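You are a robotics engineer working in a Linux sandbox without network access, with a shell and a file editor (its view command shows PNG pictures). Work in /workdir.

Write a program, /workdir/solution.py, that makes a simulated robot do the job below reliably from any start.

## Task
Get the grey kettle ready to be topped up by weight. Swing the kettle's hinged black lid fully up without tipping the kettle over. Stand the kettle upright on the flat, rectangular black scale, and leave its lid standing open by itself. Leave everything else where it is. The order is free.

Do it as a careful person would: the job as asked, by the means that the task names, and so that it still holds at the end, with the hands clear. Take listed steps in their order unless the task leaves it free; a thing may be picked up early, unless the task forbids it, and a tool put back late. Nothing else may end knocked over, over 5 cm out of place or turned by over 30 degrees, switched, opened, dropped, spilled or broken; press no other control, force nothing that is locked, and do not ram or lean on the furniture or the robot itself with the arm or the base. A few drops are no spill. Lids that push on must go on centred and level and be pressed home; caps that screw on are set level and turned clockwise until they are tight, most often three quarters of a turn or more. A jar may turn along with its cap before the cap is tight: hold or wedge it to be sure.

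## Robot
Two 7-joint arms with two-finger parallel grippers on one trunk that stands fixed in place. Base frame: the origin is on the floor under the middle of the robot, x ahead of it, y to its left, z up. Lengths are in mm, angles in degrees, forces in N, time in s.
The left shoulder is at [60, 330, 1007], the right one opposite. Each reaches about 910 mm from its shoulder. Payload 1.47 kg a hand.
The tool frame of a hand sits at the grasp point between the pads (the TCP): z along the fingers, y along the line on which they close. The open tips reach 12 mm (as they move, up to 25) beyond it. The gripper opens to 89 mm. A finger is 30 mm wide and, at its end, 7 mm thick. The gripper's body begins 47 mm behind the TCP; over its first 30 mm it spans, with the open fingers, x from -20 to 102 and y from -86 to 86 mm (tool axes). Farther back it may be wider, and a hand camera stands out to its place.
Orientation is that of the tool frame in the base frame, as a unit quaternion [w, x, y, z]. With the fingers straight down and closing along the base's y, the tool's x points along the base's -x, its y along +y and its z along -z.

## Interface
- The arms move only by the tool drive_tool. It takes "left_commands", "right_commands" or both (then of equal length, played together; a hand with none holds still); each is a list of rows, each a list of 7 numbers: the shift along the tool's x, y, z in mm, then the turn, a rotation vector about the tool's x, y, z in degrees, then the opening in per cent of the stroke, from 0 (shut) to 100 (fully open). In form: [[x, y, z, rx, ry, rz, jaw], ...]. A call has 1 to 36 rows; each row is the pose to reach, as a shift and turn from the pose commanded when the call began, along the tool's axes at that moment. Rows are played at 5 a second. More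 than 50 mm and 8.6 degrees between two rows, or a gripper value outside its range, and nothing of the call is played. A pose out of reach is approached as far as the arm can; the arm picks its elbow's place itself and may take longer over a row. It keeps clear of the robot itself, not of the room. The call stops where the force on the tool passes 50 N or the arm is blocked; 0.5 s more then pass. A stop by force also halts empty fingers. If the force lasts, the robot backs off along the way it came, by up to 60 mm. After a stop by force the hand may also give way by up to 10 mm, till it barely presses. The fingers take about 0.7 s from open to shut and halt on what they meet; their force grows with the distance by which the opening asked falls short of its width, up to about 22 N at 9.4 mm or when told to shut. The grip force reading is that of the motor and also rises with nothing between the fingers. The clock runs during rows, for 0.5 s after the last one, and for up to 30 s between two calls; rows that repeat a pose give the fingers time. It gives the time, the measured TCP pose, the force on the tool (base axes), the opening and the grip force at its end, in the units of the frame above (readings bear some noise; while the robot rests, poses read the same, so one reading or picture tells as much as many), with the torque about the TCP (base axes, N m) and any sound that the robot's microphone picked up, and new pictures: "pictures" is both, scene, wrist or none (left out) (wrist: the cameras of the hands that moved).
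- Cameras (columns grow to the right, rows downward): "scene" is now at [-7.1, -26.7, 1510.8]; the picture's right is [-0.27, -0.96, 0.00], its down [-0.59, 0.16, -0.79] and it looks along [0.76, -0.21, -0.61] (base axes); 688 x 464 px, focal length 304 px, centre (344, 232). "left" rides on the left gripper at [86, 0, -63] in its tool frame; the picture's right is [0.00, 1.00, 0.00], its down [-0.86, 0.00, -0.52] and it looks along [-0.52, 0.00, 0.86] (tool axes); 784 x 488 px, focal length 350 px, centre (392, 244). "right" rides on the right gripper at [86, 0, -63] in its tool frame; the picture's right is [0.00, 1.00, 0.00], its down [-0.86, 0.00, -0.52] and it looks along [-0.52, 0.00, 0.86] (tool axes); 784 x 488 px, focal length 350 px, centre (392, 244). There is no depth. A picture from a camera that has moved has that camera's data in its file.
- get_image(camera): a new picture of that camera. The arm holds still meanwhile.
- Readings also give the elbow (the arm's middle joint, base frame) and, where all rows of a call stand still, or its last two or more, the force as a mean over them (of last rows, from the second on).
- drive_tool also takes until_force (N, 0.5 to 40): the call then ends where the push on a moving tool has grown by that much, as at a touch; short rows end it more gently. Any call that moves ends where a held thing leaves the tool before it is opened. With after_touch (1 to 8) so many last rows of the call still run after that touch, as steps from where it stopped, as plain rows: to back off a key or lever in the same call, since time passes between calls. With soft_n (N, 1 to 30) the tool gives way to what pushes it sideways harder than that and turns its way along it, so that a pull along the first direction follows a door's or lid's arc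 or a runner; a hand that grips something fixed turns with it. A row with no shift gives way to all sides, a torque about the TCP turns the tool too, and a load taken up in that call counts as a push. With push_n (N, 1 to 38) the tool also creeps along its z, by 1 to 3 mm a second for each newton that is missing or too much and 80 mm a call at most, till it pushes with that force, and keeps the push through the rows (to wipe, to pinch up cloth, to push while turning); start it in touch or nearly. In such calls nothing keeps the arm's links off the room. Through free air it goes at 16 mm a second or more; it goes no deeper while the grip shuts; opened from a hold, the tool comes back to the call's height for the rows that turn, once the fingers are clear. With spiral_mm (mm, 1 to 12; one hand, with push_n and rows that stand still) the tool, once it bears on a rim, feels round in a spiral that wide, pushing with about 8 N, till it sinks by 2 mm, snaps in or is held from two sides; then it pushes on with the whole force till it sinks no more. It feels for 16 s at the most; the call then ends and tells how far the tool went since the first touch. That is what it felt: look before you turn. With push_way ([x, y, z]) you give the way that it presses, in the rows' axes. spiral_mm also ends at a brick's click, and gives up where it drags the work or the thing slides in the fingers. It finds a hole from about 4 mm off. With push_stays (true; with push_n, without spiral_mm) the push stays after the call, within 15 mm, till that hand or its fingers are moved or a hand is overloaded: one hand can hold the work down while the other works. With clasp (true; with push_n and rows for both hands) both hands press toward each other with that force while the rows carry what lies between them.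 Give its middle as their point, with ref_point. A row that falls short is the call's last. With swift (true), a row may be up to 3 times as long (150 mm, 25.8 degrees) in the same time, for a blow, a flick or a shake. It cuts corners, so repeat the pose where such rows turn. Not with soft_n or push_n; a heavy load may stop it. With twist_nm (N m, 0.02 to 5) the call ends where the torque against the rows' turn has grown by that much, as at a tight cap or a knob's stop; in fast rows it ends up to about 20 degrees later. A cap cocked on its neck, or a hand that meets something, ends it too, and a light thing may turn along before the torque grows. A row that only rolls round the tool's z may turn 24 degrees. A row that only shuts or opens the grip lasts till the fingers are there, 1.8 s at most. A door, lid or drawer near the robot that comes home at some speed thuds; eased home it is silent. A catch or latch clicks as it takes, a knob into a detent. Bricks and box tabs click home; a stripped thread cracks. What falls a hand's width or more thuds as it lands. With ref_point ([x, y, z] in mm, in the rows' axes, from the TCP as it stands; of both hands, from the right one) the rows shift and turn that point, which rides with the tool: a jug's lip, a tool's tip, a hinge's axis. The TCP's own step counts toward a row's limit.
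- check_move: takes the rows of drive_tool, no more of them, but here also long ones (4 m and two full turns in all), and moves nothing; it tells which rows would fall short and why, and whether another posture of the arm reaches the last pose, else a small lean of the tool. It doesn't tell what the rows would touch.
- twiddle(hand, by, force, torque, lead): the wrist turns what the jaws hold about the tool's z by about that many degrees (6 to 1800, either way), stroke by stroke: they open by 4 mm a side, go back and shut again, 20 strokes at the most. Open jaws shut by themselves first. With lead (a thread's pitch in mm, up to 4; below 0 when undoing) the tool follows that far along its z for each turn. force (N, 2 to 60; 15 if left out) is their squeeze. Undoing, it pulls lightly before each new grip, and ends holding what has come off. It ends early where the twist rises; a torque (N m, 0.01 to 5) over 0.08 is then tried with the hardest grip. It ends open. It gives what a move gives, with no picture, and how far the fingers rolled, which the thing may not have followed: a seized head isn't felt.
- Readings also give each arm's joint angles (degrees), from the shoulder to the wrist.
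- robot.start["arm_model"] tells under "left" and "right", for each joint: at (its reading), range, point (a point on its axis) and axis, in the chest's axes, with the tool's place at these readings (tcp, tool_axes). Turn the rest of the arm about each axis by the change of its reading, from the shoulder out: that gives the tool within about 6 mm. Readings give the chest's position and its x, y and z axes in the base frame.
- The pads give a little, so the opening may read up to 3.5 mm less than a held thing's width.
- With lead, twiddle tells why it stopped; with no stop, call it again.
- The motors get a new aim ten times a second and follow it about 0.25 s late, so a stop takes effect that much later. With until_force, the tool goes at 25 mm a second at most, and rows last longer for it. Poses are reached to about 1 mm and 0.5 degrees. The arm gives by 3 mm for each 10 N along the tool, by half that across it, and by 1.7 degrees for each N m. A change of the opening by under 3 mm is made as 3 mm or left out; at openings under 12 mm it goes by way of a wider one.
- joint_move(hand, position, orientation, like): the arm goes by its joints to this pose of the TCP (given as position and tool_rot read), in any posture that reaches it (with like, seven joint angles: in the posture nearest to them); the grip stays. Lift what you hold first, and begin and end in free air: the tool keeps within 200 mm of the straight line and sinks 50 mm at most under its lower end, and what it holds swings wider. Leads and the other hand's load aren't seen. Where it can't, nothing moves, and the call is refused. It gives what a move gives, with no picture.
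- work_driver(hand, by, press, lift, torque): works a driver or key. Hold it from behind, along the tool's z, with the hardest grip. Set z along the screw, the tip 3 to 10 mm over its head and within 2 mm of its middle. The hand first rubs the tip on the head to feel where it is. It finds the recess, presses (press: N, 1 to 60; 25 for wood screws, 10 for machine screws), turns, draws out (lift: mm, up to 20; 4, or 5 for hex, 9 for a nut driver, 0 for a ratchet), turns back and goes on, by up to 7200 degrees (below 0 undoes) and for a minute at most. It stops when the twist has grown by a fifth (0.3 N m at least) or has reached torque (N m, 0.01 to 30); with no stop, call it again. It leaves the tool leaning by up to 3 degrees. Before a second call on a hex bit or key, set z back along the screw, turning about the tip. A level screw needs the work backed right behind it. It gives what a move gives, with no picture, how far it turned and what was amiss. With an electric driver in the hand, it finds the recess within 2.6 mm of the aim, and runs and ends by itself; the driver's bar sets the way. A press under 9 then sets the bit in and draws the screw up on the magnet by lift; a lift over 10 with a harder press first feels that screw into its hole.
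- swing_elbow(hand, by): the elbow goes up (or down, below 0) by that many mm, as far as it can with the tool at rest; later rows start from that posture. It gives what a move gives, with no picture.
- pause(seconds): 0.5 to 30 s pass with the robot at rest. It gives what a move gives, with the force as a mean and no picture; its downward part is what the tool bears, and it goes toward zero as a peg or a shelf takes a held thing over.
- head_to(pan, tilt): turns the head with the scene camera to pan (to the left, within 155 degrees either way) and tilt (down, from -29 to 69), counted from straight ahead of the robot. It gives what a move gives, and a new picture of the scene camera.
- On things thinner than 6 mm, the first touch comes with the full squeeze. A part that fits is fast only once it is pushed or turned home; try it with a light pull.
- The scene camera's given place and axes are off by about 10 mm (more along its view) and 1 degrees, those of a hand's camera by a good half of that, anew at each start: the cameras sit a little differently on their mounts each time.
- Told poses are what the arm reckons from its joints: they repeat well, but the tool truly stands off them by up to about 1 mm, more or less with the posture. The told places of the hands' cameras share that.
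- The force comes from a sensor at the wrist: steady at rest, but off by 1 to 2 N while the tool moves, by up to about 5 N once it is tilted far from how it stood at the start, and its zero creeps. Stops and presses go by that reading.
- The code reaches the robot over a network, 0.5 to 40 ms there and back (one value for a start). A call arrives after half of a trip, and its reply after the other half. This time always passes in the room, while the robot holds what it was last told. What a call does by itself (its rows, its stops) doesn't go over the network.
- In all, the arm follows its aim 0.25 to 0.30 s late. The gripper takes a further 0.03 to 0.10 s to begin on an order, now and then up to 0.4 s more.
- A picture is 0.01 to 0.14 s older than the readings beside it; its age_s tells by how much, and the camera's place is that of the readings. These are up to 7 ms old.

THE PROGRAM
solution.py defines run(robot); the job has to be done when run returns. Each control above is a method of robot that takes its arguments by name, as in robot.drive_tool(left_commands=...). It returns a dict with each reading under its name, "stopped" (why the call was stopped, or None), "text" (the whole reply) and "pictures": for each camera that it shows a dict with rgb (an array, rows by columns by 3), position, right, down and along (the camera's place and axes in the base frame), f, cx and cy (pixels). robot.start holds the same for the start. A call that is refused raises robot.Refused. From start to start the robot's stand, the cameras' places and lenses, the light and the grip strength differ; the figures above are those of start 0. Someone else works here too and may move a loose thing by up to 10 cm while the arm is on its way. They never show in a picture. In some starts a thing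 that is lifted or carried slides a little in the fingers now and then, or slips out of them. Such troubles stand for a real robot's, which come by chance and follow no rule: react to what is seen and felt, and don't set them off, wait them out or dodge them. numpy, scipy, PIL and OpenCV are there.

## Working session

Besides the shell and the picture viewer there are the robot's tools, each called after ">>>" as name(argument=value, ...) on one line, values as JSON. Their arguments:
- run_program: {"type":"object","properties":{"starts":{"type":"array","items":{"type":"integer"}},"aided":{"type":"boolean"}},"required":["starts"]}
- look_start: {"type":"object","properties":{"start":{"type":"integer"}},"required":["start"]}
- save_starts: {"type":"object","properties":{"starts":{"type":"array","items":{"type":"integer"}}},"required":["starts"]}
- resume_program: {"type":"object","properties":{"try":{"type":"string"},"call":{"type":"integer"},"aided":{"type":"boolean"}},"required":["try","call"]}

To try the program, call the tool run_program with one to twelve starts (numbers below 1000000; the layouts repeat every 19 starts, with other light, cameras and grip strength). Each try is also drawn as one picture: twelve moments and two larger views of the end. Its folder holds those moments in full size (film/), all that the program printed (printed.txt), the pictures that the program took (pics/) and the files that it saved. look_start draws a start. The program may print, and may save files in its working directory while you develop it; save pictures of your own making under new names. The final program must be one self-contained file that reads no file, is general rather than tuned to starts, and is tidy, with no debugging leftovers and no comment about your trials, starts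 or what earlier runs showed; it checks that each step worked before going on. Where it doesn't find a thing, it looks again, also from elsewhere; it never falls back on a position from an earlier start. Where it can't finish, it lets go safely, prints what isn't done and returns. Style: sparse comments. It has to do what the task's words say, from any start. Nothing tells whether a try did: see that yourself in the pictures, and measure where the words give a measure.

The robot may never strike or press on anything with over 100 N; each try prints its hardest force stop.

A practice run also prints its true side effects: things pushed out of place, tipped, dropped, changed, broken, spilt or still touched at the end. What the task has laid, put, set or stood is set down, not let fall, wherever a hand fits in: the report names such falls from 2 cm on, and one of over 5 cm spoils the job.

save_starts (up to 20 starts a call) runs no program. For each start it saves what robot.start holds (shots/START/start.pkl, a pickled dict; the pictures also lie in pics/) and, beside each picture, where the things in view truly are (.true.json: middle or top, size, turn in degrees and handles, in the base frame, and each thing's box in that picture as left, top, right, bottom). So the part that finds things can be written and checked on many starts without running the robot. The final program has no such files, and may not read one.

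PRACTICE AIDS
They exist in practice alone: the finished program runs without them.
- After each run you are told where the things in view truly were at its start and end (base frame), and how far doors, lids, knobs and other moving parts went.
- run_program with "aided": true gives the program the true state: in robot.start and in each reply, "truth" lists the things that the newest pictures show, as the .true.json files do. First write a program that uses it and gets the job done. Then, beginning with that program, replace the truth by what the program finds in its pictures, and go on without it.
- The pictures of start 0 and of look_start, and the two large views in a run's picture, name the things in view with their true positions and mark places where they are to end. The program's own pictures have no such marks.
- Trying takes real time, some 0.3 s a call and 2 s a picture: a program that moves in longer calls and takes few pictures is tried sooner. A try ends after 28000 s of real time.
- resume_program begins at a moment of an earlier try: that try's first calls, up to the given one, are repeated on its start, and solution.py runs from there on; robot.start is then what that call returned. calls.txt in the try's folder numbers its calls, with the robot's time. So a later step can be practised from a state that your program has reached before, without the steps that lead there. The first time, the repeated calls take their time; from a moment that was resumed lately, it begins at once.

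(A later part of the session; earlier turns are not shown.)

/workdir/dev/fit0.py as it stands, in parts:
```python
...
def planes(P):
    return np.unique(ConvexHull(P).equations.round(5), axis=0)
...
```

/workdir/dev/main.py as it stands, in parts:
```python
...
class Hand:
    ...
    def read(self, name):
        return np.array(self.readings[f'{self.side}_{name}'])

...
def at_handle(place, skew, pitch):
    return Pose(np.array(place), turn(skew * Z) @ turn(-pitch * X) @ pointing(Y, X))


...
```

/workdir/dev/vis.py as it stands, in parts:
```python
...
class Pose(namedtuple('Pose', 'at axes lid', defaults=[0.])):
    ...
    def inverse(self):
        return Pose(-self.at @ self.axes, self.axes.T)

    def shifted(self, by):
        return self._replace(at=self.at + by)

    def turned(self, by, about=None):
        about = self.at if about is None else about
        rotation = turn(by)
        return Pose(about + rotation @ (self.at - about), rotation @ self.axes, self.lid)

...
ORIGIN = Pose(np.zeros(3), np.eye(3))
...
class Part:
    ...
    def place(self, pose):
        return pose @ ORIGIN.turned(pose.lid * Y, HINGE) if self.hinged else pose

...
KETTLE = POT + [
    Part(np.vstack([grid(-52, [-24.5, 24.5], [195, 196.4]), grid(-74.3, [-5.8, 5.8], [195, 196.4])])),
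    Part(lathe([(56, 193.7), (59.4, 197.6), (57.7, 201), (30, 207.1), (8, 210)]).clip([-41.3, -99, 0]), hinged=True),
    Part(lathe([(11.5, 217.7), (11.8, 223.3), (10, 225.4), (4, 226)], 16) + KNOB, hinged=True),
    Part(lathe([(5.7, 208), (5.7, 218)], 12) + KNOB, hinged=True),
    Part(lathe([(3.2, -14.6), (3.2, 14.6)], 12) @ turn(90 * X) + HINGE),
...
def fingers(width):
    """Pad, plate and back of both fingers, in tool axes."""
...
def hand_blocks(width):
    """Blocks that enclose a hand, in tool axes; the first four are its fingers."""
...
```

```bash
cd /workdir/dev; export OMP_NUM_THREADS=1 OPENBLAS_NUM_THREADS=1; cat > k5.py <<'E'
import numpy as np, itertools, kin
G = {}; exec(open('vis.py').read() + open('main.py').read(), G); globals().update(G)
def samples(P):
    h = ConvexHull(P); E = {tuple(sorted(e)) for s in h.simplices for e in itertools.combinations(s, 2)}
    return np.vstack([np.linspace(P[a], P[b], int(np.linalg.norm(P[a] - P[b]) / 3) + 2) for a, b in E])
FING = np.vstack([samples(p.points) for p in fingers(53)]); B = hand_blocks(53)
LINK = np.vstack([samples(B[1]), samples(B[3])])
def clear(pts, parts, K):
    return min(((p.place(K).inverse() @ pts) @ p.planes[:, :3].T + p.planes[:, 3]).max(1).min() for p in parts)
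K = ORIGIN._replace(lid=82.)
LID, BODY, HANDLE = KETTLE[4:8], KETTLE[:1], KETTLE[9:]
def grip(skew, out, roll):
    g = at_handle([86 + out, -3, 180], skew, 8); return g.turned(roll * g.axes[:, 2])
for skew, out, roll, along in [(5,0,0,1), (5,0,0,0), (5,2,0,1), (-3,0,0,1), (-3,0,0,0), (-3,2,2,0), (-10,0,0,1), (-10,0,0,0), (-10,4,4,0), (-10,3,6,0), (-16,0,0,1), (-16,0,0,0), (-16,6,6,0), (-16,5,10,0), (-16,7,10,0), (-22,8,12,0)]:
    g = grip(skew, out, roll); d = g.axes[:, 2] if along else grip(5, 0, 0).axes[:, 2]
    path = [g.shifted(-b * d) for b in range(0, 61, 6)]
    print(skew, out, roll, along, 'lid/finger, lid/link, body/finger, body/link, handle:', [round(float(min(clear(p @ S, T, K) for p in path)), 1) for S, T in ((FING, LID), (LINK, LID), (FING, BODY), (LINK, BODY), (FING, HANDLE))])
E
python3 k5.py
```

```text
5 0 0 1 lid/finger, lid/link, body/finger, body/link, handle: [3.4, 0.8, 3.2, 4.8, 8.2]
5 0 0 0 lid/finger, lid/link, body/finger, body/link, handle: [3.4, 0.8, 3.2, 4.8, 8.2]
5 2 0 1 lid/finger, lid/link, body/finger, body/link, handle: [5.4, 2.8, 5.2, 6.7, 6.2]
-3 0 0 1 lid/finger, lid/link, body/finger, body/link, handle: [4.2, -0.1, 3.9, 1.5, 7.8]
-3 0 0 0 lid/finger, lid/link, body/finger, body/link, handle: [4.2, -0.1, 3.9, 1.5, 6.3]
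-3 2 2 0 lid/finger, lid/link, body/finger, body/link, handle: [7.3, 3.7, 4.8, 1.8, 5.4]
-10 0 0 1 lid/finger, lid/link, body/finger, body/link, handle: [0.7, -2.4, 3.2, -1.1, 7.1]
-10 0 0 0 lid/finger, lid/link, body/finger, body/link, handle: [3.2, -2.0, 3.2, -1.1, 5.2]
-10 4 4 0 lid/finger, lid/link, body/finger, body/link, handle: [9.4, 4.1, 5.0, -0.5, 3.3]
-10 3 6 0 lid/finger, lid/link, body/finger, body/link, handle: [9.4, 4.0, 3.0, -3.1, 5.3]
-16 0 0 1 lid/finger, lid/link, body/finger, body/link, handle: [-3.2, -5.9, 1.8, -3.4, 5.9]
-16 0 0 0 lid/finger, lid/link, body/finger, body/link, handle: [2.6, -5.0, 1.8, -3.4, 4.2]
-16 6 6 0 lid/finger, lid/link, body/finger, body/link, handle: [11.6, 2.5, 4.5, -3.2, 1.4]
-16 5 10 0 lid/finger, lid/link, body/finger, body/link, handle: [12.6, 4.0, 1.6, -7.6, 4.5]
-16 7 10 0 lid/finger, lid/link, body/finger, body/link, handle: [14.6, 5.9, 3.6, -5.7, 2.6]
-22 8 12 0 lid/finger, lid/link, body/finger, body/link, handle: [16.0, 2.5, 2.1, -11.1, 1.4]
```

```bash
cd /workdir; wc -l dev/vis.py dev/main.py; cat dev/main.py
```

```text
  389 dev/vis.py
  393 dev/main.py
  782 total


# ---------------------------------------------------------------- the hands

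class Setback(Exception):
    """A step went wrong. The hands withdraw, and the job goes on from what is then seen."""


def require(condition, complaint):
    if not condition:
        raise Setback(complaint)


def backed(pose, distance):
    return pose.shifted(-distance * pose.axes[:, 2])


def raised(pose, height):
    return pose.shifted(max(0, height - pose.at[2]) * Z)


class Hand:
    def __init__(self, robot, readings, side):
        self.robot, self.readings, self.side = robot, readings, side
        self.jaw = 100
        self.mount = Match(CAMERA, 0., 0)
        self.trail = []

    def read(self, name):
        return np.array(self.readings[f'{self.side}_{name}'])

    @property
    def pose(self):
        return Pose(self.read('position'), Rotation.from_quat(np.roll(self.read('tool_rot'), -1)).as_matrix())

    def force(self):
        self.readings.update(self.robot.pause(seconds=.5))
        return self.read('wrist_force')

    def blocks(self):
        forearm = np.vstack([end + grid(*[[-45, 45]] * 3) for end in (backed(self.pose, 255).at, self.read('elbow'))])
        return [self.pose @ block for block in hand_blocks(self.read('width'))] + [forearm]

    def commands(self, poses):
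        steps = [self.pose.inverse() @ pose for pose in poses]
        rows = [np.r_[step.at, turn_between(ORIGIN.axes, step.axes), self.jaw].tolist() for step in steps]
        return {f'{self.side}_commands': rows}

    def reaches(self, poses):
        return 'fall short' not in self.robot.check_move(**self.commands(poses))['text']

    def play(self, poses, **options):
        """Returns whether the rows ran without a stop."""
        self.readings.update(self.robot.drive_tool(**self.commands(poses + poses[-1:]), **options))
        return not self.readings['stopped']

    def move(self, goal, step=30, **options):
        start = self.pose
        distance, angle = start.gap(goal)
        shift, spin = goal.at - start.at, turn_between(start.axes, goal.axes)
        parts = np.linspace(0, 1, int(min(max(distance / step, angle / 8), 34)) + 2)[1:]
        return self.play([start.turned(part * spin).shifted(part * shift) for part in parts], **options)

    def swing(self, goal, posture):
        orientation = np.roll(Rotation.from_matrix(goal.axes).as_quat(), 1)
        self.readings.update(self.robot.joint_move(hand=self.side, position=goal.at.tolist(),
                                                   orientation=orientation.tolist(), like=posture))

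    def give_way(self, empty, step):
        """Follows the load on the hand in small steps, till the force reads as it did with the hand empty."""
        for _ in range(15):
            load = self.force() - empty
            if np.linalg.norm(load) < 2:
                return
            self.move(self.pose.shifted(step * load / np.linalg.norm(load)))

    def set_jaw(self, opening):
        self.jaw = opening
        self.play([self.pose])
        return self.read('width')

    def retrace(self):
        while self.trail:
            self.move(self.trail.pop())


# ---------------------------------------------------------------- the job

ROUNDS = 12
WORKTOP = 780
HEADROOM = 480
HOVER = 14
LEG = 50
SLIDE = 18

# Joint angles from which the arms do each step without meeting a joint's limit.
USUAL_POSTURE = [60, -20, -25, 95, 0, 90, -150]
PARK_POSTURE = [30, -50, -45, 125, 15, 55, -60]
KNOB_POSTURE = [125, -45, -80, 105, -60, 80, -115]
HANDLE_POSTURE = [110, 25, -55, 110, -85, 50, 50]

# Places of the left hand in the base frame; the right hand mirrors them. None is where the hands are.
LOOKOUTS = [None, (330, 170, 1240), (330, 400, 1240), (450, 240, 1200)]

# The hands' poses from here on are in kettle axes. Later leans and skews reach farther.
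SPOUT_AXES = pointing([.919, .335, -.208], [.342, -.94, 0])
KNOB_LEANS = (30, 42, 54)
HANDLE_SKEWS = (5, -3, -10, -16)


def at_spout(place):
    return Pose(np.array(place), SPOUT_AXES)


def at_handle(place, skew, pitch):
    return Pose(np.array(place), turn(skew * Z) @ turn(-pitch * X) @ pointing(Y, X))


def handle_grip(skew):
    return at_handle([86, -3, 180], skew, 8)


def knob_grip(lean, lid=0):
    axes = turn(lean * X) @ pointing(-Z, -Y)
    return ORIGIN.turned(lid * Y, HINGE) @ Pose(KNOB + 224.5 * Z - axes @ [5, 0, 16], axes)


def lowest(kettle):
    return (kettle @ FOOT)[:, 2].min()


def is_level(kettle):
    return kettle.tilt() < 4.5


def is_open(kettle):
    return kettle.lid > LID_OPEN - 5


class Job:
    def __init__(self, robot):
        readings = dict(robot.start)
        self.robot = robot
        self.left, self.right = Hand(robot, readings, 'left'), Hand(robot, readings, 'right')
        self.kettle = self.scale = self.home = None

    # Looking

    def shoot(self, hand):
        picture = self.robot.get_image(camera=hand.side)['pictures'][hand.side]
        if hand.jaw > 40 and hand.mount.share < .95:
            hand.mount = max(hand.mount, fit_camera(picture, hand.read('width')), key=merit)
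        other = self.right if hand is self.left else self.left
        return Shot(picture, hand.pose @ hand.mount.pose).without(hand.blocks()[:4] + other.blocks())

    def worktop(self):
        return self.home.at[2] if self.home else WORKTOP

    def with_scale(self, shot):
        return shot.against(SCALE, self.scale) if self.scale else shot

    def see_kettle(self, shots):
        shots = [self.with_scale(shot) for shot in shots]
        found = self.kettle and believed((search_kettle_near(shot, self.kettle) for shot in shots), self.kettle, 60)
        found = found or believed((search_kettle(shot, places_ahead(self.worktop())) for shot in shots), None, 60)
        self.kettle = found or self.kettle
        self.home = self.home or found
        return found

    def see_scale(self, shots):
        shots = [shot.without(blocks_of(KETTLE, self.kettle)) for shot in shots]
        found = self.scale and believed((search_scale_near(shot, self.scale) for shot in shots), self.scale, 30)
        found = found or believed((search_scale(shot, places_ahead(self.worktop())) for shot in shots), None, 50)
        self.scale = found or self.scale
        return found

    def survey(self, lookouts):
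        """Finds the kettle and the scale from the first of these places that shows both."""
        for lookout in lookouts:
            if lookout:
                self.left.jaw = self.right.jaw = 100
                pose = Pose(np.array(lookout), pointing(-Z, -X))
                self.travel(self.left, pose, USUAL_POSTURE)
                self.travel(self.right, pose._replace(at=pose.at * [1, -1, 1]), USUAL_POSTURE)
            shots = [self.shoot(self.left), self.shoot(self.right)]
            if self.see_kettle(shots) and self.see_scale(shots):
                return
        raise Setback('the kettle and the scale were not both found')

    def track(self, watcher):
        seeds = [self.kettle] + spun(self.kettle, 6, 12)
        found = believed([refit_kettle([self.with_scale(self.shoot(watcher))], seeds)], self.kettle, 60)
        require(found and found.near(self.kettle, 25, 10) and is_open(found) == is_open(self.kettle),
                'the kettle is not as it was')
        self.kettle = found

    def off_plate(self, point):
        return np.linalg.norm((abs(self.scale.inverse() @ point)[:2] - PLATE).clip(0))

    def on_plate(self):
        return is_level(self.kettle) and self.off_plate(self.kettle.at) < 40

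    def undone(self):
        centred = self.on_plate() and np.linalg.norm((self.kettle.at - self.scale @ PAN)[:2]) < 18
        return ['the lid is not up'] * (not is_open(self.kettle)) + ['the kettle is not on the scale'] * (not centred)

    # Moving

    def travel(self, hand, goal, posture):
        """Goes by the joints, at a height clear of everything, so as to arrive in a known posture."""
        height = self.worktop() + HEADROOM
        hand.move(raised(hand.pose, height))
        hand.swing(raised(goal, height), posture)
        hand.move(goal)

    def approach(self, hand, stage, watcher, within=10, **options):
        """Brings a hand to a pose in kettle axes, and looks whether the kettle still stands as it did."""
        for _ in range(3):
            hand.move(self.kettle @ stage, **options)
            self.track(watcher)
            if hand.pose.near(self.kettle @ stage, within, within):
                return True
        return False

    def advance(self, stage, watcher, **options):
        self.left.trail.append(self.left.pose)
        return self.approach(self.left, stage, watcher, **options)

    def park_right(self):
        self.right.jaw = 100
        self.travel(self.right, Pose(self.kettle.at + [-150, -300, 450], pointing([1, 1, -.8], Z)), PARK_POSTURE)

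    # The lid

    def hold_down(self):
        """Presses the shut left fingers on the spout, so that pulling at the lid can't tip the kettle."""
        left = self.left
        self.advance(at_spout([-130, -25, 250]), self.right)
        require(self.advance(at_spout([-80, -5, 228]), self.right, within=4), 'the spout is out of reach')
        left.trail.append(left.pose)
        free = left.force()
        left.move(left.pose.shifted(-28 * Z), step=3, until_force=4)
        require(205 < (self.kettle.inverse() @ left.pose.at)[2] < 219, 'the spout was not felt')
        left.move(left.pose.shifted(-10 * Z), step=3)
        require((left.force() - free)[2] > 7, 'the kettle is not held down')
        self.track(self.right)

    def swing_lid(self, lean):
        right = self.right
        require(self.approach(right, knob_grip(lean, self.kettle.lid), right, within=3, step=10, until_force=3),
                'the fingers do not get round the knob')
        require(20 < right.set_jaw(0) < 28, 'the knob was missed')
        swing, hinge = (LID_OPEN - self.kettle.lid) * self.kettle.axes[:, 1], self.kettle @ HINGE
        arc = [right.pose.turned(part * swing, hinge) for part in np.linspace(0, 1, 25)[1:]]
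        right.play(arc)
        require(right.pose.near(arc[-1], 10, 5) and 20 < right.read('width') < 28, 'the lid did not follow')
        self.kettle = self.kettle._replace(lid=LID_OPEN)

    def open_lid(self):
        """Returns False if the kettle has to stand elsewhere for it."""
        left, right = self.left, self.right
        if not is_level(self.kettle) or self.on_plate() and self.off_plate(self.kettle @ [-80, 0, 0]) > 5:
            return False
        left.jaw, right.jaw = 0, 55
        try:
            self.travel(left, self.kettle @ at_spout([-200, -70, 330]), USUAL_POSTURE)
            entry = knob_grip(KNOB_LEANS[0])._replace(at=np.array([10, -110, 380]))
            self.travel(right, self.kettle @ entry, KNOB_POSTURE)
            self.track(right)
            for lean in KNOB_LEANS:
                if right.reaches([self.kettle @ knob_grip(lean, lid) for lid in np.linspace(0, LID_OPEN, 4)]):
                    self.approach(right, backed(knob_grip(lean), 70), right)
                    self.hold_down()
                    self.swing_lid(lean)
                    return True
            return False
        except self.robot.Refused:
            return False
        finally:
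            right.set_jaw(55)
            right.move(backed(right.pose, 50))
            left.retrace()
            self.park_right()

    # The carry

    def reach_handle(self):
        """Comes down in front of the handle and slides the open left fingers round its top bar."""
        left, entry = self.left, at_handle([20, -170, 390], -10, 30)
        left.jaw = 60
        self.travel(left, self.kettle.upright() @ entry, HANDLE_POSTURE)
        self.track(left)
        skews = (skew for skew in HANDLE_SKEWS if left.reaches([self.kettle @ backed(handle_grip(skew), -8)]))
        skew = next(skews, HANDLE_SKEWS[-1])
        self.advance(at_handle([50 + 2 * skew, -175, 290], skew - 12, 20), left)
        self.advance(at_handle([75 + 2 * skew, -140, 210], skew - 8, 8), left)
        for stage in (backed(handle_grip(skew), 60), handle_grip(skew)):
            require(self.advance(stage, left, within=4, step=10, until_force=3), 'the handle was not reached')

    def follow_hand(self, held, empty):
        """Looks where the scale is and how the kettle hangs: it may have slid in the fingers."""
        left = self.left
        shots = [self.shoot(left), self.shoot(self.right)]
        borne = (empty - left.force())[2]
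        require(left.read('width') > 15, 'the kettle slipped from the fingers')
        self.kettle = left.pose @ held
        self.see_scale(shots[1:])
        seeds = [self.kettle.turned(by * self.kettle.axes[:, 1], left.pose.at) for by in (0, -15, -10, -5, 5)]
        match = refit_kettle([self.with_scale(shot) for shot in shots], seeds)
        if match.share > .5 and match.count > 60:
            self.kettle = match.pose
        else:
            require(borne > 4, 'the kettle does not hang in the hand')

    def bear(self, to_scale, empty):
        """Carries the kettle just above the scale's top in short legs, and straightens it on each."""
        left, right = self.left, self.right
        top, hover = lowest(self.kettle) + (0 if self.on_plate() else PAN[2]), HOVER
        taken = left.pose.inverse() @ self.kettle
        right.trail.append(right.pose)
        right.move(Pose(self.scale @ PAN + [-165, -10, 430], pointing([1, 1, -1.4], Z)))
        for _ in range(20):
            way = ((self.scale @ PAN if to_scale else self.home.at) - self.kettle.at) * [1, 1, 0]
            heading = self.kettle if to_scale or abs(way).max() > LEG else self.home
            held = left.pose.inverse() @ self.kettle
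            slid = turn_between(held.axes.T, taken.axes.T) * [1, 1, 0]
            straight = self.kettle._replace(axes=heading.upright().axes @ turn(slid - slid.clip(-SLIDE, SLIDE)))
            if self.kettle.near(straight.shifted(way), 6, 2.5):
                return
            if lowest(self.kettle) < top + 4:
                left.move(left.pose.shifted((top + hover - lowest(self.kettle)) * Z), step=6)
            else:
                goal = straight.shifted(way.clip(-LEG, LEG) + (top + hover - lowest(straight)) * Z)
                if not left.move(goal @ held.inverse(), step=10, until_force=2):
                    hover = min(hover + 3, 2 * HOVER)
            self.follow_hand(held, empty)
        raise Setback('the kettle does not get to its place')

    def set_down(self, empty):
        """Lowers the left hand till it bears no weight, and frees the fingers."""
        left = self.left
        borne = (empty - left.force())[2]
        if left.read('width') > 15:
            if borne > 5:
                left.move(left.pose.shifted(-60 * Z), step=2, until_force=float(borne - 2.5))
            left.give_way(empty, 1.5)
            left.set_jaw(60)
        else:
            left.move(left.pose.shifted(left.pose.axes @ [20, 0, -15]), step=6)
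        for _ in range(3):
            left.give_way(empty, 5)
            left.move(backed(left.pose, 20), step=10)

    def carry(self, to_scale):
        left = self.left
        self.park_right()
        try:
            self.reach_handle()
            gripped, empty = left.pose, left.force()
            try:
                require(20 < left.set_jaw(0) < 33, 'the handle was missed')
                self.bear(to_scale, empty)
            finally:
                carried = left.pose.upright() @ gripped.upright().inverse()
                left.trail = [carried @ pose for pose in left.trail[:-1]]
                self.set_down(empty)
        finally:
            self.right.retrace()
            left.retrace()

    def take_next_step(self):
        if is_open(self.kettle):
            self.carry(to_scale=True)
        elif not self.open_lid():
            self.carry(to_scale=False)


def run(robot):
    job, setbacks = Job(robot), 0
    for rounds_left in reversed(range(ROUNDS)):
        undone = ['the lid and the scale could not be checked']
        first = max(0, setbacks - 2) % len(LOOKOUTS)
        try:
            job.survey(LOOKOUTS[first:] + LOOKOUTS[1:first])
            undone = job.undone()
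            if not undone or not rounds_left:
                break
            job.take_next_step()
            setbacks = 0
        except (Setback, robot.Refused) as setback:
            setbacks += 1
            print(f'Setback: {setback}.')
    print(f'Not done: {" and ".join(undone)}.' if undone else 'Done: the kettle stands on the scale with its lid up.')
```

```bash
cd /workdir; cat dev/vis.py
```

```text
"""Opens the kettle's lid and stands the kettle on the scale.

The left hand holds the kettle down by its spout while the right hand swings the lid up by its
knob; the left hand then carries the kettle by its handle. Things are found by fitting the outlines
of shape models to the pictures of the hand cameras. Lengths are in mm, angles in degrees.
"""
from collections import namedtuple
from copy import copy

import cv2
import numpy as np
from scipy.spatial import ConvexHull
from scipy.spatial.transform import Rotation

X, Y, Z = np.eye(3)


# ---------------------------------------------------------------- geometry

def turn(vector):
    return Rotation.from_rotvec(vector, degrees=True).as_matrix()


def turn_between(old, new):
    return Rotation.from_matrix(new @ old.T).as_rotvec(degrees=True)


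def pointing(z, x):
    z = np.divide(z, np.linalg.norm(z))
    y = np.cross(z, x)
    y /= np.linalg.norm(y)
    return np.column_stack([np.cross(y, z), y, z])


def grid(x, y, z):
    return np.array(np.meshgrid(x, y, z), float).reshape(3, -1).T


def span(half, step):
    return np.arange(-half, half + step / 2, step)


class Pose(namedtuple('Pose', 'at axes lid', defaults=[0.])):
    def __matmul__(self, other):
        if isinstance(other, Pose):
            return Pose(self @ other.at, self.axes @ other.axes, other.lid)
        return self.at + np.asarray(other, float) @ self.axes.T

    def inverse(self):
        return Pose(-self.at @ self.axes, self.axes.T)

    def shifted(self, by):
        return self._replace(at=self.at + by)

    def turned(self, by, about=None):
        about = self.at if about is None else about
        rotation = turn(by)
        return Pose(about + rotation @ (self.at - about), rotation @ self.axes, self.lid)

    def upright(self):
        return self._replace(axes=pointing(Z, self.axes[:, 0]))

    def tilt(self):
        return np.degrees(np.arccos(min(1., self.axes[2, 2])))

    def gap(self, other):
        return np.linalg.norm(other.at - self.at), np.linalg.norm(turn_between(self.axes, other.axes))

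    def near(self, other, distance, angle):
        return np.less(self.gap(other), (distance, angle)).all()


ORIGIN = Pose(np.zeros(3), np.eye(3))


# ---------------------------------------------------------------- shape models

class Part:
    """A convex piece of a thing. Its outline counts only where black meets a lighter tone."""

    def __init__(self, points, black=True, hinged=False):
        hull = ConvexHull(points)
        self.points = points[hull.vertices]
        self.planes = np.unique(hull.equations.round(4), axis=0).astype('f4')
        self.black, self.hinged = black, hinged

    def place(self, pose):
        return pose @ ORIGIN.turned(pose.lid * Y, HINGE) if self.hinged else pose

    def depth(self, place, eye, rays):
        normals = self.planes[:, :3]
        outside = normals @ (place.inverse() @ eye).astype('f4') + self.planes[:, 3]
        rate = (rays @ place.axes).astype('f4') @ normals.T
        crossing = -outside / np.where(rate == 0, np.float32(1e-9), rate)
        enter = np.where(rate < 0, crossing, 0).max(1)
        leave = np.where(rate < 0, np.inf, crossing).min(1)
        return np.where(enter < leave, enter, np.inf)


def lathe(profile, sides=36):
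    angle = np.linspace(0, 2 * np.pi, sides, endpoint=False)
    return np.vstack([np.column_stack([r * np.cos(angle), r * np.sin(angle), np.full(sides, z)])
                      for r, z in profile])


def tube(path, radius):
    path = np.insert(np.array(path, float), 1, 0, axis=1)
    ways = np.diff(path, axis=0)
    ways /= np.linalg.norm(ways, axis=1, keepdims=True)
    ways = np.vstack([ways[0], ways[1:] + ways[:-1], ways[-1]])
    rings = [Pose(at, pointing(way, Y)) @ lathe([(radius, 0)], 16) for at, way in zip(path, ways)]
    return [Part(np.vstack(pair)) for pair in zip(rings, rings[1:])]


# Kettle axes: the origin under the middle of its foot, x toward the handle, z up.
HINGE = np.array([62., 0., 198.6])
KNOB = np.array([-12.7, 0., 0.])
LID_OPEN = 82.
FOOT = lathe([(78, 0)])
POT = [Part(lathe([(78.3, 16), (78.3, 28), (59.8, 196)]), black=False),
       Part(lathe([(77.3, 0), (78, 16)])),
       Part(lathe([(56, 195), (56, 196.4)]))]
KETTLE = POT + [
    Part(np.vstack([grid(-52, [-24.5, 24.5], [195, 196.4]), grid(-74.3, [-5.8, 5.8], [195, 196.4])])),
    Part(lathe([(56, 193.7), (59.4, 197.6), (57.7, 201), (30, 207.1), (8, 210)]).clip([-41.3, -99, 0]), hinged=True),
    Part(lathe([(11.5, 217.7), (11.8, 223.3), (10, 225.4), (4, 226)], 16) + KNOB, hinged=True),
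    Part(lathe([(5.7, 208), (5.7, 218)], 12) + KNOB, hinged=True),
    Part(lathe([(3.2, -14.6), (3.2, 14.6)], 12) @ turn(90 * X) + HINGE),
    Part(grid([97, 125.8], [-12.6, 12.6], [20, 22.8]) @ turn(60 * Z)),
    *tube([(60, 177.2), (95.7, 180.4), (106.3, 177.8), (116.9, 168.9), (121.9, 157.7), (126.7, 70.5),
           (123, 58.7), (116.8, 50.4), (107.8, 44.7), (71, 34.3)], 11.4)]

# Scale axes: the origin under its middle, y away from the display, z up.
PAN = np.array([0., 18., 18.])
PLATE = (85, 110)
SCALE = [Part(np.vstack([lathe([(19, 14), (19, 18)], 16) + corner for corner in grid([-66, 66], [-91, 91], 0)])),
         Part(grid([-30, 30], [-97.5, -72.5], [17, 18.3]), black=False)]

CAMERA = Pose(np.array([85.9, .85, -62.5]), pointing([-.5169, 0, .8561], Y))


def tip_reach(width):
    return np.sqrt(55 ** 2 - (width / 2 - 8.9) ** 2) - 30


def fingers(width):
    """Pad, plate and back of both fingers, in tool axes."""
    parts = []
    for side in (-1, 1):
        for half, layer, front, chamfer in ((14.5, (0, 1.6), -.7, 1.6), (17, (1.6, 6.2), -.4, 2.9),
                                            (9.3, (6.2, 12.9), -12.4, 0)):
            y = side * (width / 2 + np.array(layer))
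            points = np.vstack([grid([-half, half], y, [-36, front - chamfer]),
                                grid([chamfer - half, half - chamfer], y, front)])
            parts.append(Part(points + tip_reach(width) * Z))
    return parts


def hand_blocks(width):
    """Blocks that enclose a hand, in tool axes; the first four are its fingers."""
    blocks, tip, y = [], tip_reach(width), width / 2
    for side in (-1, 1):
        blocks += [np.vstack([grid([-19, 19], side * (y + np.array([-2, 9])), tip + 3),
                              grid([-19, 19], side * (y + np.array([-2, 17])), [tip - 12, tip - 45])]),
                   np.vstack([grid([-20, 22], side * (y + np.array([-2, 24])), tip - 34),
                              grid([-20, 22], [0, side * 80], -60)])]
    return blocks + [grid([-45, 45], [-65, 65], [-55, -300]), grid([0, 108], [-20, 20], [-42, -110])]


# ---------------------------------------------------------------- pictures

class Shot:
    def __init__(self, picture, camera):
        self.picture, self.camera = picture, camera
        self.focal = picture['f']
        self.centre = np.array([picture['cx'], picture['cy']]) - .5
        self.grey = cv2.GaussianBlur(picture['rgb'].astype('f4').mean(2), (0, 0), .8)
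        level = np.percentile(self.grey[::4, ::4], 60)
        self.tone = np.log(self.grey.clip(.25 * level, level) / level)
        self.tone[[0, -1]] = self.tone[:, [0, -1]] = np.nan
        self.backdrop = []

    def local(self, points):
        return (points - self.camera.at) @ self.camera.axes

    def zoom(self, point):
        return self.focal / max(self.local(point)[2], 100)

    def project(self, points):
        local = self.local(points)
        return self.centre + self.focal * local[..., :2] / np.maximum(local[..., 2:], 1)

    def without(self, blocks):
        """A copy that is blind where these convex blocks show."""
        shot = copy(self)
        shot.tone = self.tone.copy()
        for block in blocks:
            block = block[self.local(block)[:, 2] > 15]
            if len(block) > 2:
                cv2.fillConvexPoly(shot.tone, cv2.convexHull(self.project(block).astype('i4')), np.nan)
        return shot

    def against(self, parts, pose):
        """A copy that reckons with these parts standing in the background."""
        shot = copy(self)
        shot.backdrop = [(part, part.place(pose)) for part in parts]
        return shot

    def tone_at(self, pixels):
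        return cv2.remap(self.tone, pixels.astype('f4'), None, cv2.INTER_NEAREST, borderMode=cv2.BORDER_REPLICATE)

    def outline(self, parts, pose, spacing):
        """Points where black should border on light, their normals in the picture, and if they are on the lid."""
        placed = [(part, part.place(pose)) for part in parts]
        rows = [np.empty((0, 6))]
        for index, (part, place) in enumerate(placed):
            points = place @ part.points
            if self.local(points)[:, 2].min() < 20:
                continue
            ring = cv2.convexHull(self.project(points).astype('f4'), returnPoints=False)[:, 0]
            points = points[np.append(ring, ring[0])]
            sides = np.diff(self.project(points), axis=0)
            lengths = np.linalg.norm(sides, axis=1)
            ends = lengths.cumsum()
            marks = np.arange(spacing / 2, ends[-1], max(spacing, ends[-1] / 300))
            k = np.searchsorted(ends, marks)
            back = ((ends[k] - marks) / lengths[k])[:, None]
            rows.append(np.column_stack([back * points[k] + (1 - back) * points[k + 1],
                                         sides[k, ::-1] * [1, -1] / lengths[k, None], np.full(len(k), index)]))
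        points, normals, owner = np.hsplit(np.vstack(rows), [3, 5])
        owner = owner[:, 0].astype(int)
        probes = np.vstack([self.project(points) + offset * normals for offset in (-.5, .7, 3)])
        rays = np.column_stack([(probes - self.centre) / self.focal, np.ones(len(probes))]) @ self.camera.axes.T
        depths = [part.depth(place, self.camera.at, rays) for part, place in placed + self.backdrop]
        hit = np.argmin(depths + [np.full(len(rays), 1e9)], axis=0).reshape(3, -1)
        black = np.array([part.black for part, _ in placed + self.backdrop] + [False])[hit]
        keep = (hit[0] == owner) & (black[1] != black[0]) & (black[2] != black[0])
        normals[~black[0]] *= -1
        return points[keep], normals[keep], np.array([part.hinged for part in parts])[owner[keep]]

    def edges(self, pixels, normals, reach):
        """How far along each normal the best step from black to light lies, and whether there is one."""
        steps = span(reach + 3, 1)
        line = (pixels[:, None] + steps[:, None] * normals[:, None]).astype('f4')
        grey = cv2.remap(self.grey, line, None, cv2.INTER_LINEAR, borderMode=cv2.BORDER_REPLICATE)
        tone = self.tone_at(line)
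        slope = grey[:, 2:] - grey[:, :-2]
        before, here, after = slope[:, 1:-3], slope[:, 2:-2], slope[:, 3:-1]
        contrast = np.nan_to_num(tone[:, 6:] - tone[:, :-6]) * ((here >= before) & (here >= after))
        merit = contrast.clip(0, .5) * np.sqrt(here.clip(0)) * np.exp(-.7 * (steps[3:-3] / reach) ** 2)
        best = np.arange(len(line)), merit.argmax(1)
        bend = np.minimum(before[best] - 2 * here[best] + after[best], -1e-6)
        return steps[3:-3][best[1]] + (.5 * (before[best] - after[best]) / bend).clip(-.5, .5), contrast[best] > .2


# ---------------------------------------------------------------- finding things

Match = namedtuple('Match', 'pose share count')
NO_MATCH = Match(None, 0., 0)

# How far a fit may stray from its seed: shift, turn and lid angle.
LOOSE = [30, 30, 30, 8, 8, 15, .5]
FLAT = [30, 30, 2, .05, .05, 15, 1]


def merit(match):
    return match.share * match.count


def scan(shot, parts, seeds, shifts, margin):
    """The best shift of each seed pose, best first, by the contrast across the outline."""
    ranked = []
    for seed in seeds:
        zoom = shot.zoom(seed.at)
        points, normals, _ = shot.outline(parts, seed, 10 * zoom)
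        pixels, across = shot.project(points + shifts[:, None]), margin * zoom * normals
        score = np.zeros(len(shifts))
        if len(points):
            contrast = shot.tone_at(pixels + across) - shot.tone_at(pixels - across)
            score = np.nan_to_num(contrast).clip(-.5, .5).mean(1)
        ranked.append((score.max(), seed.shifted(shifts[score.argmax()])))
    return [pose for _, pose in sorted(ranked, key=lambda entry: -entry[0])]


def measure(shot, parts, pose, reach):
    """How far the outline misses the picture's edges, how that changes with the pose, and what is in view."""
    points, normals, hinged = shot.outline(parts, pose, max(5, reach))
    if len(points) < 10:
        return np.empty((0, 7)), [], []
    pixels = shot.project(points)
    visible = np.isfinite(shot.tone_at(pixels[:, None] + np.array([[-3], [3]]) * normals[:, None])).all(1)
    misses, found = shot.edges(pixels, normals, reach)
    slant = ((pixels - shot.centre) * normals).sum(1) / shot.focal
    pull = np.column_stack([normals, -slant]) @ shot.camera.axes.T * shot.focal / shot.local(points)[:, 2:]
    swing = hinged * (np.cross(points - pose @ HINGE, pull) @ pose.axes[:, 1])
    rows = np.column_stack([pull, np.radians(np.cross(points - pose.at, pull)), np.radians(swing)])
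    return rows[visible & found], misses[visible & found], visible


def fit(shots, parts, pose, slack, reaches=(14, 10, 7, 5, 3, 3)):
    """Pulls the outline onto the pictures' edges, and tells what share of it lies on them then."""
    first, stiffness = pose, np.array(slack, float) ** -2
    for reach in reaches:
        rows, misses, visible = map(np.concatenate, zip(*(measure(shot, parts, pose, reach) for shot in shots)))
        strayed = np.r_[pose.at - first.at, turn_between(first.axes, pose.axes), pose.lid - first.lid]
        step = np.zeros(7)
        for _ in range(4):
            weighted = rows.T * .2 / (1 + (3 * (misses - rows @ step) / reach) ** 2)
            step = np.linalg.solve(weighted @ rows + np.diag(stiffness), weighted @ misses - stiffness * strayed)
        pose = Pose(pose.at + step[:3], turn(step[3:6]) @ pose.axes, np.clip(pose.lid + step[6], 0, LID_OPEN))
    count = int((abs(misses - rows @ step) < 1.8).sum())
    return Match(pose, count / max(visible.sum(), 30), count)


def best_fit(shots, parts, seeds, slack, **options):
    return max((fit(shots, parts, seed, slack, **options) for seed in seeds), key=merit)


def fit_camera(picture, width):
    """Where a hand's camera truly sits in the tool frame, from how the fingers show in its picture."""
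    shot = Shot(picture, CAMERA._replace(at=np.zeros(3)))
    shot.tone[int(shot.project(np.array([10, 0, tip_reach(width) - 29]) - CAMERA.at)[1]):] = np.nan
    parts = [Part(part.points - CAMERA.at) for part in fingers(width)]
    seeds = [ORIGIN.shifted(z * Z) for z in span(15, 6)]
    seeds = scan(shot, parts, seeds, grid(span(20, 2), span(16, 1), span(2, 2)), 1.3)
    match = best_fit([shot], parts, seeds, [20, 20, 20, .6, .6, .6, 1])
    return match._replace(pose=match.pose.inverse().shifted(CAMERA.at) @ shot.camera)


def blocks_of(parts, pose):
    return [part.place(pose) @ part.points for part in parts]


def spun(pose, half, step):
    return [pose.turned(angle * Z) for angle in np.arange(-half, half + 1 - step * (half == 180), step)]


def places_ahead(height):
    return [Pose(at, turn(-90 * Z)) for at in grid(np.arange(420, 900, 140), span(490, 140), height)]


def places_around(pose):
    return [pose.shifted(by) for by in grid([-70, 70], [-70, 70], 0)]


def scan_kettle(shot, seeds, shifts, margin):
    """The two best poses with the lid shut and the two best with it open."""
    return [pose for lid in (0, LID_OPEN)
            for pose in scan(shot, KETTLE, [seed._replace(lid=lid) for seed in seeds], shifts, margin)[:2]]


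def refit_kettle(shots, seeds):
    """The kettle close to one of these poses; the first is the likeliest."""
    seeds = seeds[:1] + scan_kettle(shots[0], seeds, grid(span(20, 5), span(20, 5), span(15, 5)), 5)
    rough = best_fit(shots, KETTLE, seeds, LOOSE, reaches=(30, 20, 14, 10, 7, 5))
    return fit(shots, KETTLE, rough.pose, LOOSE, reaches=(7, 5, 3, 3))


def search_kettle_near(shot, pose):
    seeds = [seed for place in places_around(pose.upright()) for seed in spun(place, 36, 12)]
    return refit_kettle([shot], [pose] + scan_kettle(shot, seeds, grid(span(70, 7), span(70, 7), span(15, 15)), 6))


def search_kettle(shot, places):
    """First the round pot alone, then the whole kettle in every direction."""
    pots = scan(shot, POT, places, grid(span(70, 10), span(70, 10), span(60, 20)), 7)[:3]
    seeds = [seed for pot in pots for seed in spun(pot, 180, 20)]
    return refit_kettle([shot], scan_kettle(shot, seeds, grid(span(30, 6), span(30, 6), span(30, 10)), 6))


def search_scale_near(shot, pose):
    seeds = [seed for place in places_around(pose) for seed in spun(place, 36, 12)]
    return best_fit([shot], SCALE, [pose] + scan(shot, SCALE, seeds, grid(span(70, 7), span(70, 7), 0), 6)[:5], FLAT)


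def search_scale(shot, places):
    seeds = [seed for place in places for seed in spun(place, 90, 15)]
    return best_fit([shot], SCALE, scan(shot, SCALE, seeds, grid(span(70, 10), span(70, 10), 0), 8)[:6], FLAT)


def believed(matches, known, least):
    """The best credible pose, if any. A weaker match is enough where it confirms what was known."""
    def credible(match):
        if match.count < least:
            return False
        confirms = known and match.pose.near(known, 10, 4) and abs(match.pose.lid - known.lid) < 10
        return match.share > (.55 if confirms else .7)

    return max(filter(credible, matches), key=merit, default=NO_MATCH).pose
```

```bash
cd /workdir; cat dev/dbg.py dev/case.py dev/c1.py; cat dev/summ.py; cat dev/k5.py; ls; ls dev
```

```text
# ---- development only
import pickle, time, sys
np.set_printoptions(precision=1, suppress=True, linewidth=170)
LOG, T, LINES = [], {}, []
def note(*a): LINES.append(' '.join(str(x) for x in a))
def true_kettle():
    k, l = T['kettle'], T['kettle lid']; ax = np.array(l['axis']) / np.linalg.norm(l['axis'])
    a = (np.arctan2(-ax[0], ax[1]) + np.radians(k['yaw'])) / 2
    u = np.array([np.cos(a), np.sin(a), 0])
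    o = (np.array(l['pivot']) - 58.3 * u + np.array(k['centre']) - 28.2 * u) / 2 - 3.3 * u; o[2] = k['foot_top_z'][0]
    return Pose(o, np.column_stack([u, np.cross(Z, u), Z]), l['now'])
class Spy:
    def __init__(s, robot): s.r = robot; s.start = robot.start; s.Refused = robot.Refused; s.n = 0; s.t = 0
    def __getattr__(s, name):
        def call(**kw):
            s.n += 1
            try: r = getattr(s.r, name)(**kw)
            except s.Refused as e: note(s.n, 'REFUSED', name, str(e)[:200]); raise
            t = r.get('truth')
            if t: T.update({x['name']: x for x in (t.get('things', t) if isinstance(t, dict) else t)})
            s.t = r.get('time_s', s.t)
            if name in ('drive_tool', 'joint_move'):
                side = kw.get('hand') or [k for k in kw if k.endswith('commands')][0][:-9]
                note(s.n, name[:5], side, 't', s.t, np.array(r[side + '_position']), 'J', np.round(r[side + '_joint angles']).astype(int), 'F', np.array(r[side + '_wrist_force']), 'w', r[side + '_width'], r['stopped'] or '', 'OUT' if 'out of reach' in r['text'] else '', r.get('sound') or '')
            elif name == 'pause': note(s.n, 'pause', np.array(r['left_wrist_force']))
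            elif name == 'check_move': note(s.n, 'check', r['text'][:150].replace('\n', ' '))
            return r
        return call
def wrap(name, kind):
    f = globals()[name]
    def g(shot, *a, **k):
        t = time.process_time(); m = f(shot, *a, **k)
        if name == 'refit_kettle' and sys._getframe(1).f_code.co_name.startswith('search_kettle'): return m
        s = ''
        if m.pose is not None:
            s = f'{m.pose.at} tilt {m.pose.tilt():.1f} lid {m.pose.lid:.1f}'
            if kind == 'K' and 'kettle' in T:
                K = true_kettle(); s += f" err {m.pose.at - K.at} top {m.pose @ [0, 0, 200] - K @ [0, 0, 200]} {turn_between(K.axes, m.pose.axes)} low {lowest(m.pose):.0f} true tilt {T['kettle']['tilt']} low {K.at[2]:.0f} lid {K.lid}"
            if kind == 'S' and 'kitchen scale pan' in T: s += f" err {m.pose @ PAN - T['kitchen scale pan']['top']} true {T['kitchen scale pan']['top'][:2]}"
        note('     ', kind, name, 1, round(m.share, 2), m.count, s, round(time.process_time() - t, 1))
        return m
    globals()[name] = g
for _n, _k in (('refit_kettle', 'K'), ('search_kettle', 'K'), ('search_kettle_near', 'K'), ('search_scale', 'S'), ('search_scale_near', 'S')): wrap(_n, _k)
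_shoot = Job.shoot
def shoot(self, hand):
    m = hand.mount; s = _shoot(self, hand)
    if m is not hand.mount: note('      mount', hand.side, hand.mount.pose.at - CAMERA.at, turn_between(CAMERA.axes, hand.mount.pose.axes), round(hand.mount.share, 2), hand.mount.count)
    LOG.append(dict(n=self.robot.n, side=hand.side, jpg=cv2.imencode('.jpg', s.picture['rgb'], [1, 97])[1], pic={k: v for k, v in s.picture.items() if k != 'rgb'}, camera=tuple(s.camera), mask=np.packbits(np.isnan(s.tone)), T=dict(T), kettle=self.kettle and tuple(self.kettle), scale=self.scale and tuple(self.scale)))
    return s
Job.shoot = shoot
_run = run
def run(robot):
    spy = Spy(robot)
    try: globals().get('prelude', lambda r: None)(spy); _run(spy)
    finally:
        open('trace.txt', 'w').write('\n'.join(LINES) + '\n'); pickle.dump(LOG, open('log.pkl', 'wb')); print('calls', spy.n, 't', spy.t)

# constructed states: key = true kettle middle at the start; ('S', dx, dy, yaw) from the pan, ('A', x, y, yaw) absolute
_next = Job.take_next_step
def take_next_step(self):
    if hasattr(self, 'made'): return _next(self)
    self.made = 1
    c = FIRST[0]; case = CASES.get(min(CASES, key=lambda k: np.hypot(k[0] - c[0], k[1] - c[1])))
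    if case is None: return
    if isinstance(case, dict): globals().update(case); print(case); return
    if len(case) > 4 and not is_open(self.kettle): del self.made; self.open_lid(); return
    home = self.home
    self.home = home.turned(case[3] * Z)._replace(at=np.array([case[1], case[2], home.at[2]]) + (self.scale @ PAN * [1, 1, 0] if case[0] == 'S' else 0))
    try: self.carry(False)
    except Setback as e:
        if 'its place' not in str(e): del self.made
        raise
    finally: self.home = home; del FIRST[1:]; note(self.robot.n, 'CONSTRUCTED', case); print('constructed', case, 'at call', self.robot.n)
Job.take_next_step = take_next_step
FIRST = []
_survey = Job.survey
def survey(self, l):
    _survey(self, l)
    if not FIRST: FIRST.append(T['kettle']['centre'])
    elif len(FIRST) == 1: FIRST.append(0); print('state', T['kettle']['centre'], 'tilt', T['kettle']['tilt'], 'lid', T['kettle lid']['now'])
Job.survey = survey
CASES = {(591,-134): ('A', 690, -200, -22), (580,-87): ('A', 485, -70, -8), (608,-137): dict(HANDLE_SKEWS=(-16,), KNOB_LEANS=(42,)), (594,-143): dict(HANDLE_SKEWS=(-10,), KNOB_LEANS=(54,)), (652,-51): ('S', 10, 5, 0)}
import sys, re, glob, numpy as np
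for d in sorted(glob.glob(f'/workdir/runs/{sys.argv[1]}*')):
    try: L = open(d + '/trace.txt').read().splitlines()
    except OSError: continue
    out = []
    for l in L:
        m = re.search(r' ([KS]) (\w+) 1 ([\d.]+) (\d+)', l)
        if m: out.append({'refit_kettle': '', 'search_kettle': 'G', 'search_kettle_near': 'N', 'search_scale': 'g', 'search_scale_near': 's'}[m[2]] + '%d' % (100 * float(m[3])))
        elif 'stopped' in l: out.append('!')
        elif 'OUT' in l: out.append('OUT')
        elif 'REFUSED' in l: out.append('REF')
        elif 'joint' in l: out.append('J')
        elif 'check' in l and 'every row' not in l: out.append('chk')
    print(d[14:], ' '.join(out))
import numpy as np, itertools, kin
G = {}; exec(open('vis.py').read() + open('main.py').read(), G); globals().update(G)
def samples(P):
    h = ConvexHull(P); E = {tuple(sorted(e)) for s in h.simplices for e in itertools.combinations(s, 2)}
    return np.vstack([np.linspace(P[a], P[b], int(np.linalg.norm(P[a] - P[b]) / 3) + 2) for a, b in E])
FING = np.vstack([samples(p.points) for p in fingers(53)]); B = hand_blocks(53)
LINK = np.vstack([samples(B[1]), samples(B[3])])
def clear(pts, parts, K):
    return min(((p.place(K).inverse() @ pts) @ p.planes[:, :3].T + p.planes[:, 3]).max(1).min() for p in parts)
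K = ORIGIN._replace(lid=82.)
LID, BODY, HANDLE = KETTLE[4:8], KETTLE[:1], KETTLE[9:]
def grip(skew, out, roll):
    g = at_handle([86 + out, -3, 180], skew, 8); return g.turned(roll * g.axes[:, 2])
for skew, out, roll, along in [(5,0,0,1), (5,0,0,0), (5,2,0,1), (-3,0,0,1), (-3,0,0,0), (-3,2,2,0), (-10,0,0,1), (-10,0,0,0), (-10,4,4,0), (-10,3,6,0), (-16,0,0,1), (-16,0,0,0), (-16,6,6,0), (-16,5,10,0), (-16,7,10,0), (-22,8,12,0)]:
    g = grip(skew, out, roll); d = g.axes[:, 2] if along else grip(5, 0, 0).axes[:, 2]
    path = [g.shifted(-b * d) for b in range(0, 61, 6)]
    print(skew, out, roll, along, 'lid/finger, lid/link, body/finger, body/link, handle:', [round(float(min(clear(p @ S, T, K) for p in path)), 1) for S, T in ((FING, LID), (LINK, LID), (FING, BODY), (LINK, BODY), (FING, HANDLE))])
dev
pics
runs
shots
solution.py
start0
tab.py
z.py
P.json
b1.py
b2.py
ba.py
c1.py
case.py
dbg.py
e1.py
e2.py
e3.py
e4.py
e5.py
e6.py
e7.py
e8.py
e9.py
ev.py
ev2.py
fit0.py
fix.pkl
k2.py
k3.py
k4.py
k5.py
kin.py
lib0.py
main.py
main1.py
main2.py
model0.py
mont.py
summ.py
sw.py
tr.py
tri.py
vis.py
vis1.py
vis2.py
vw.py
```

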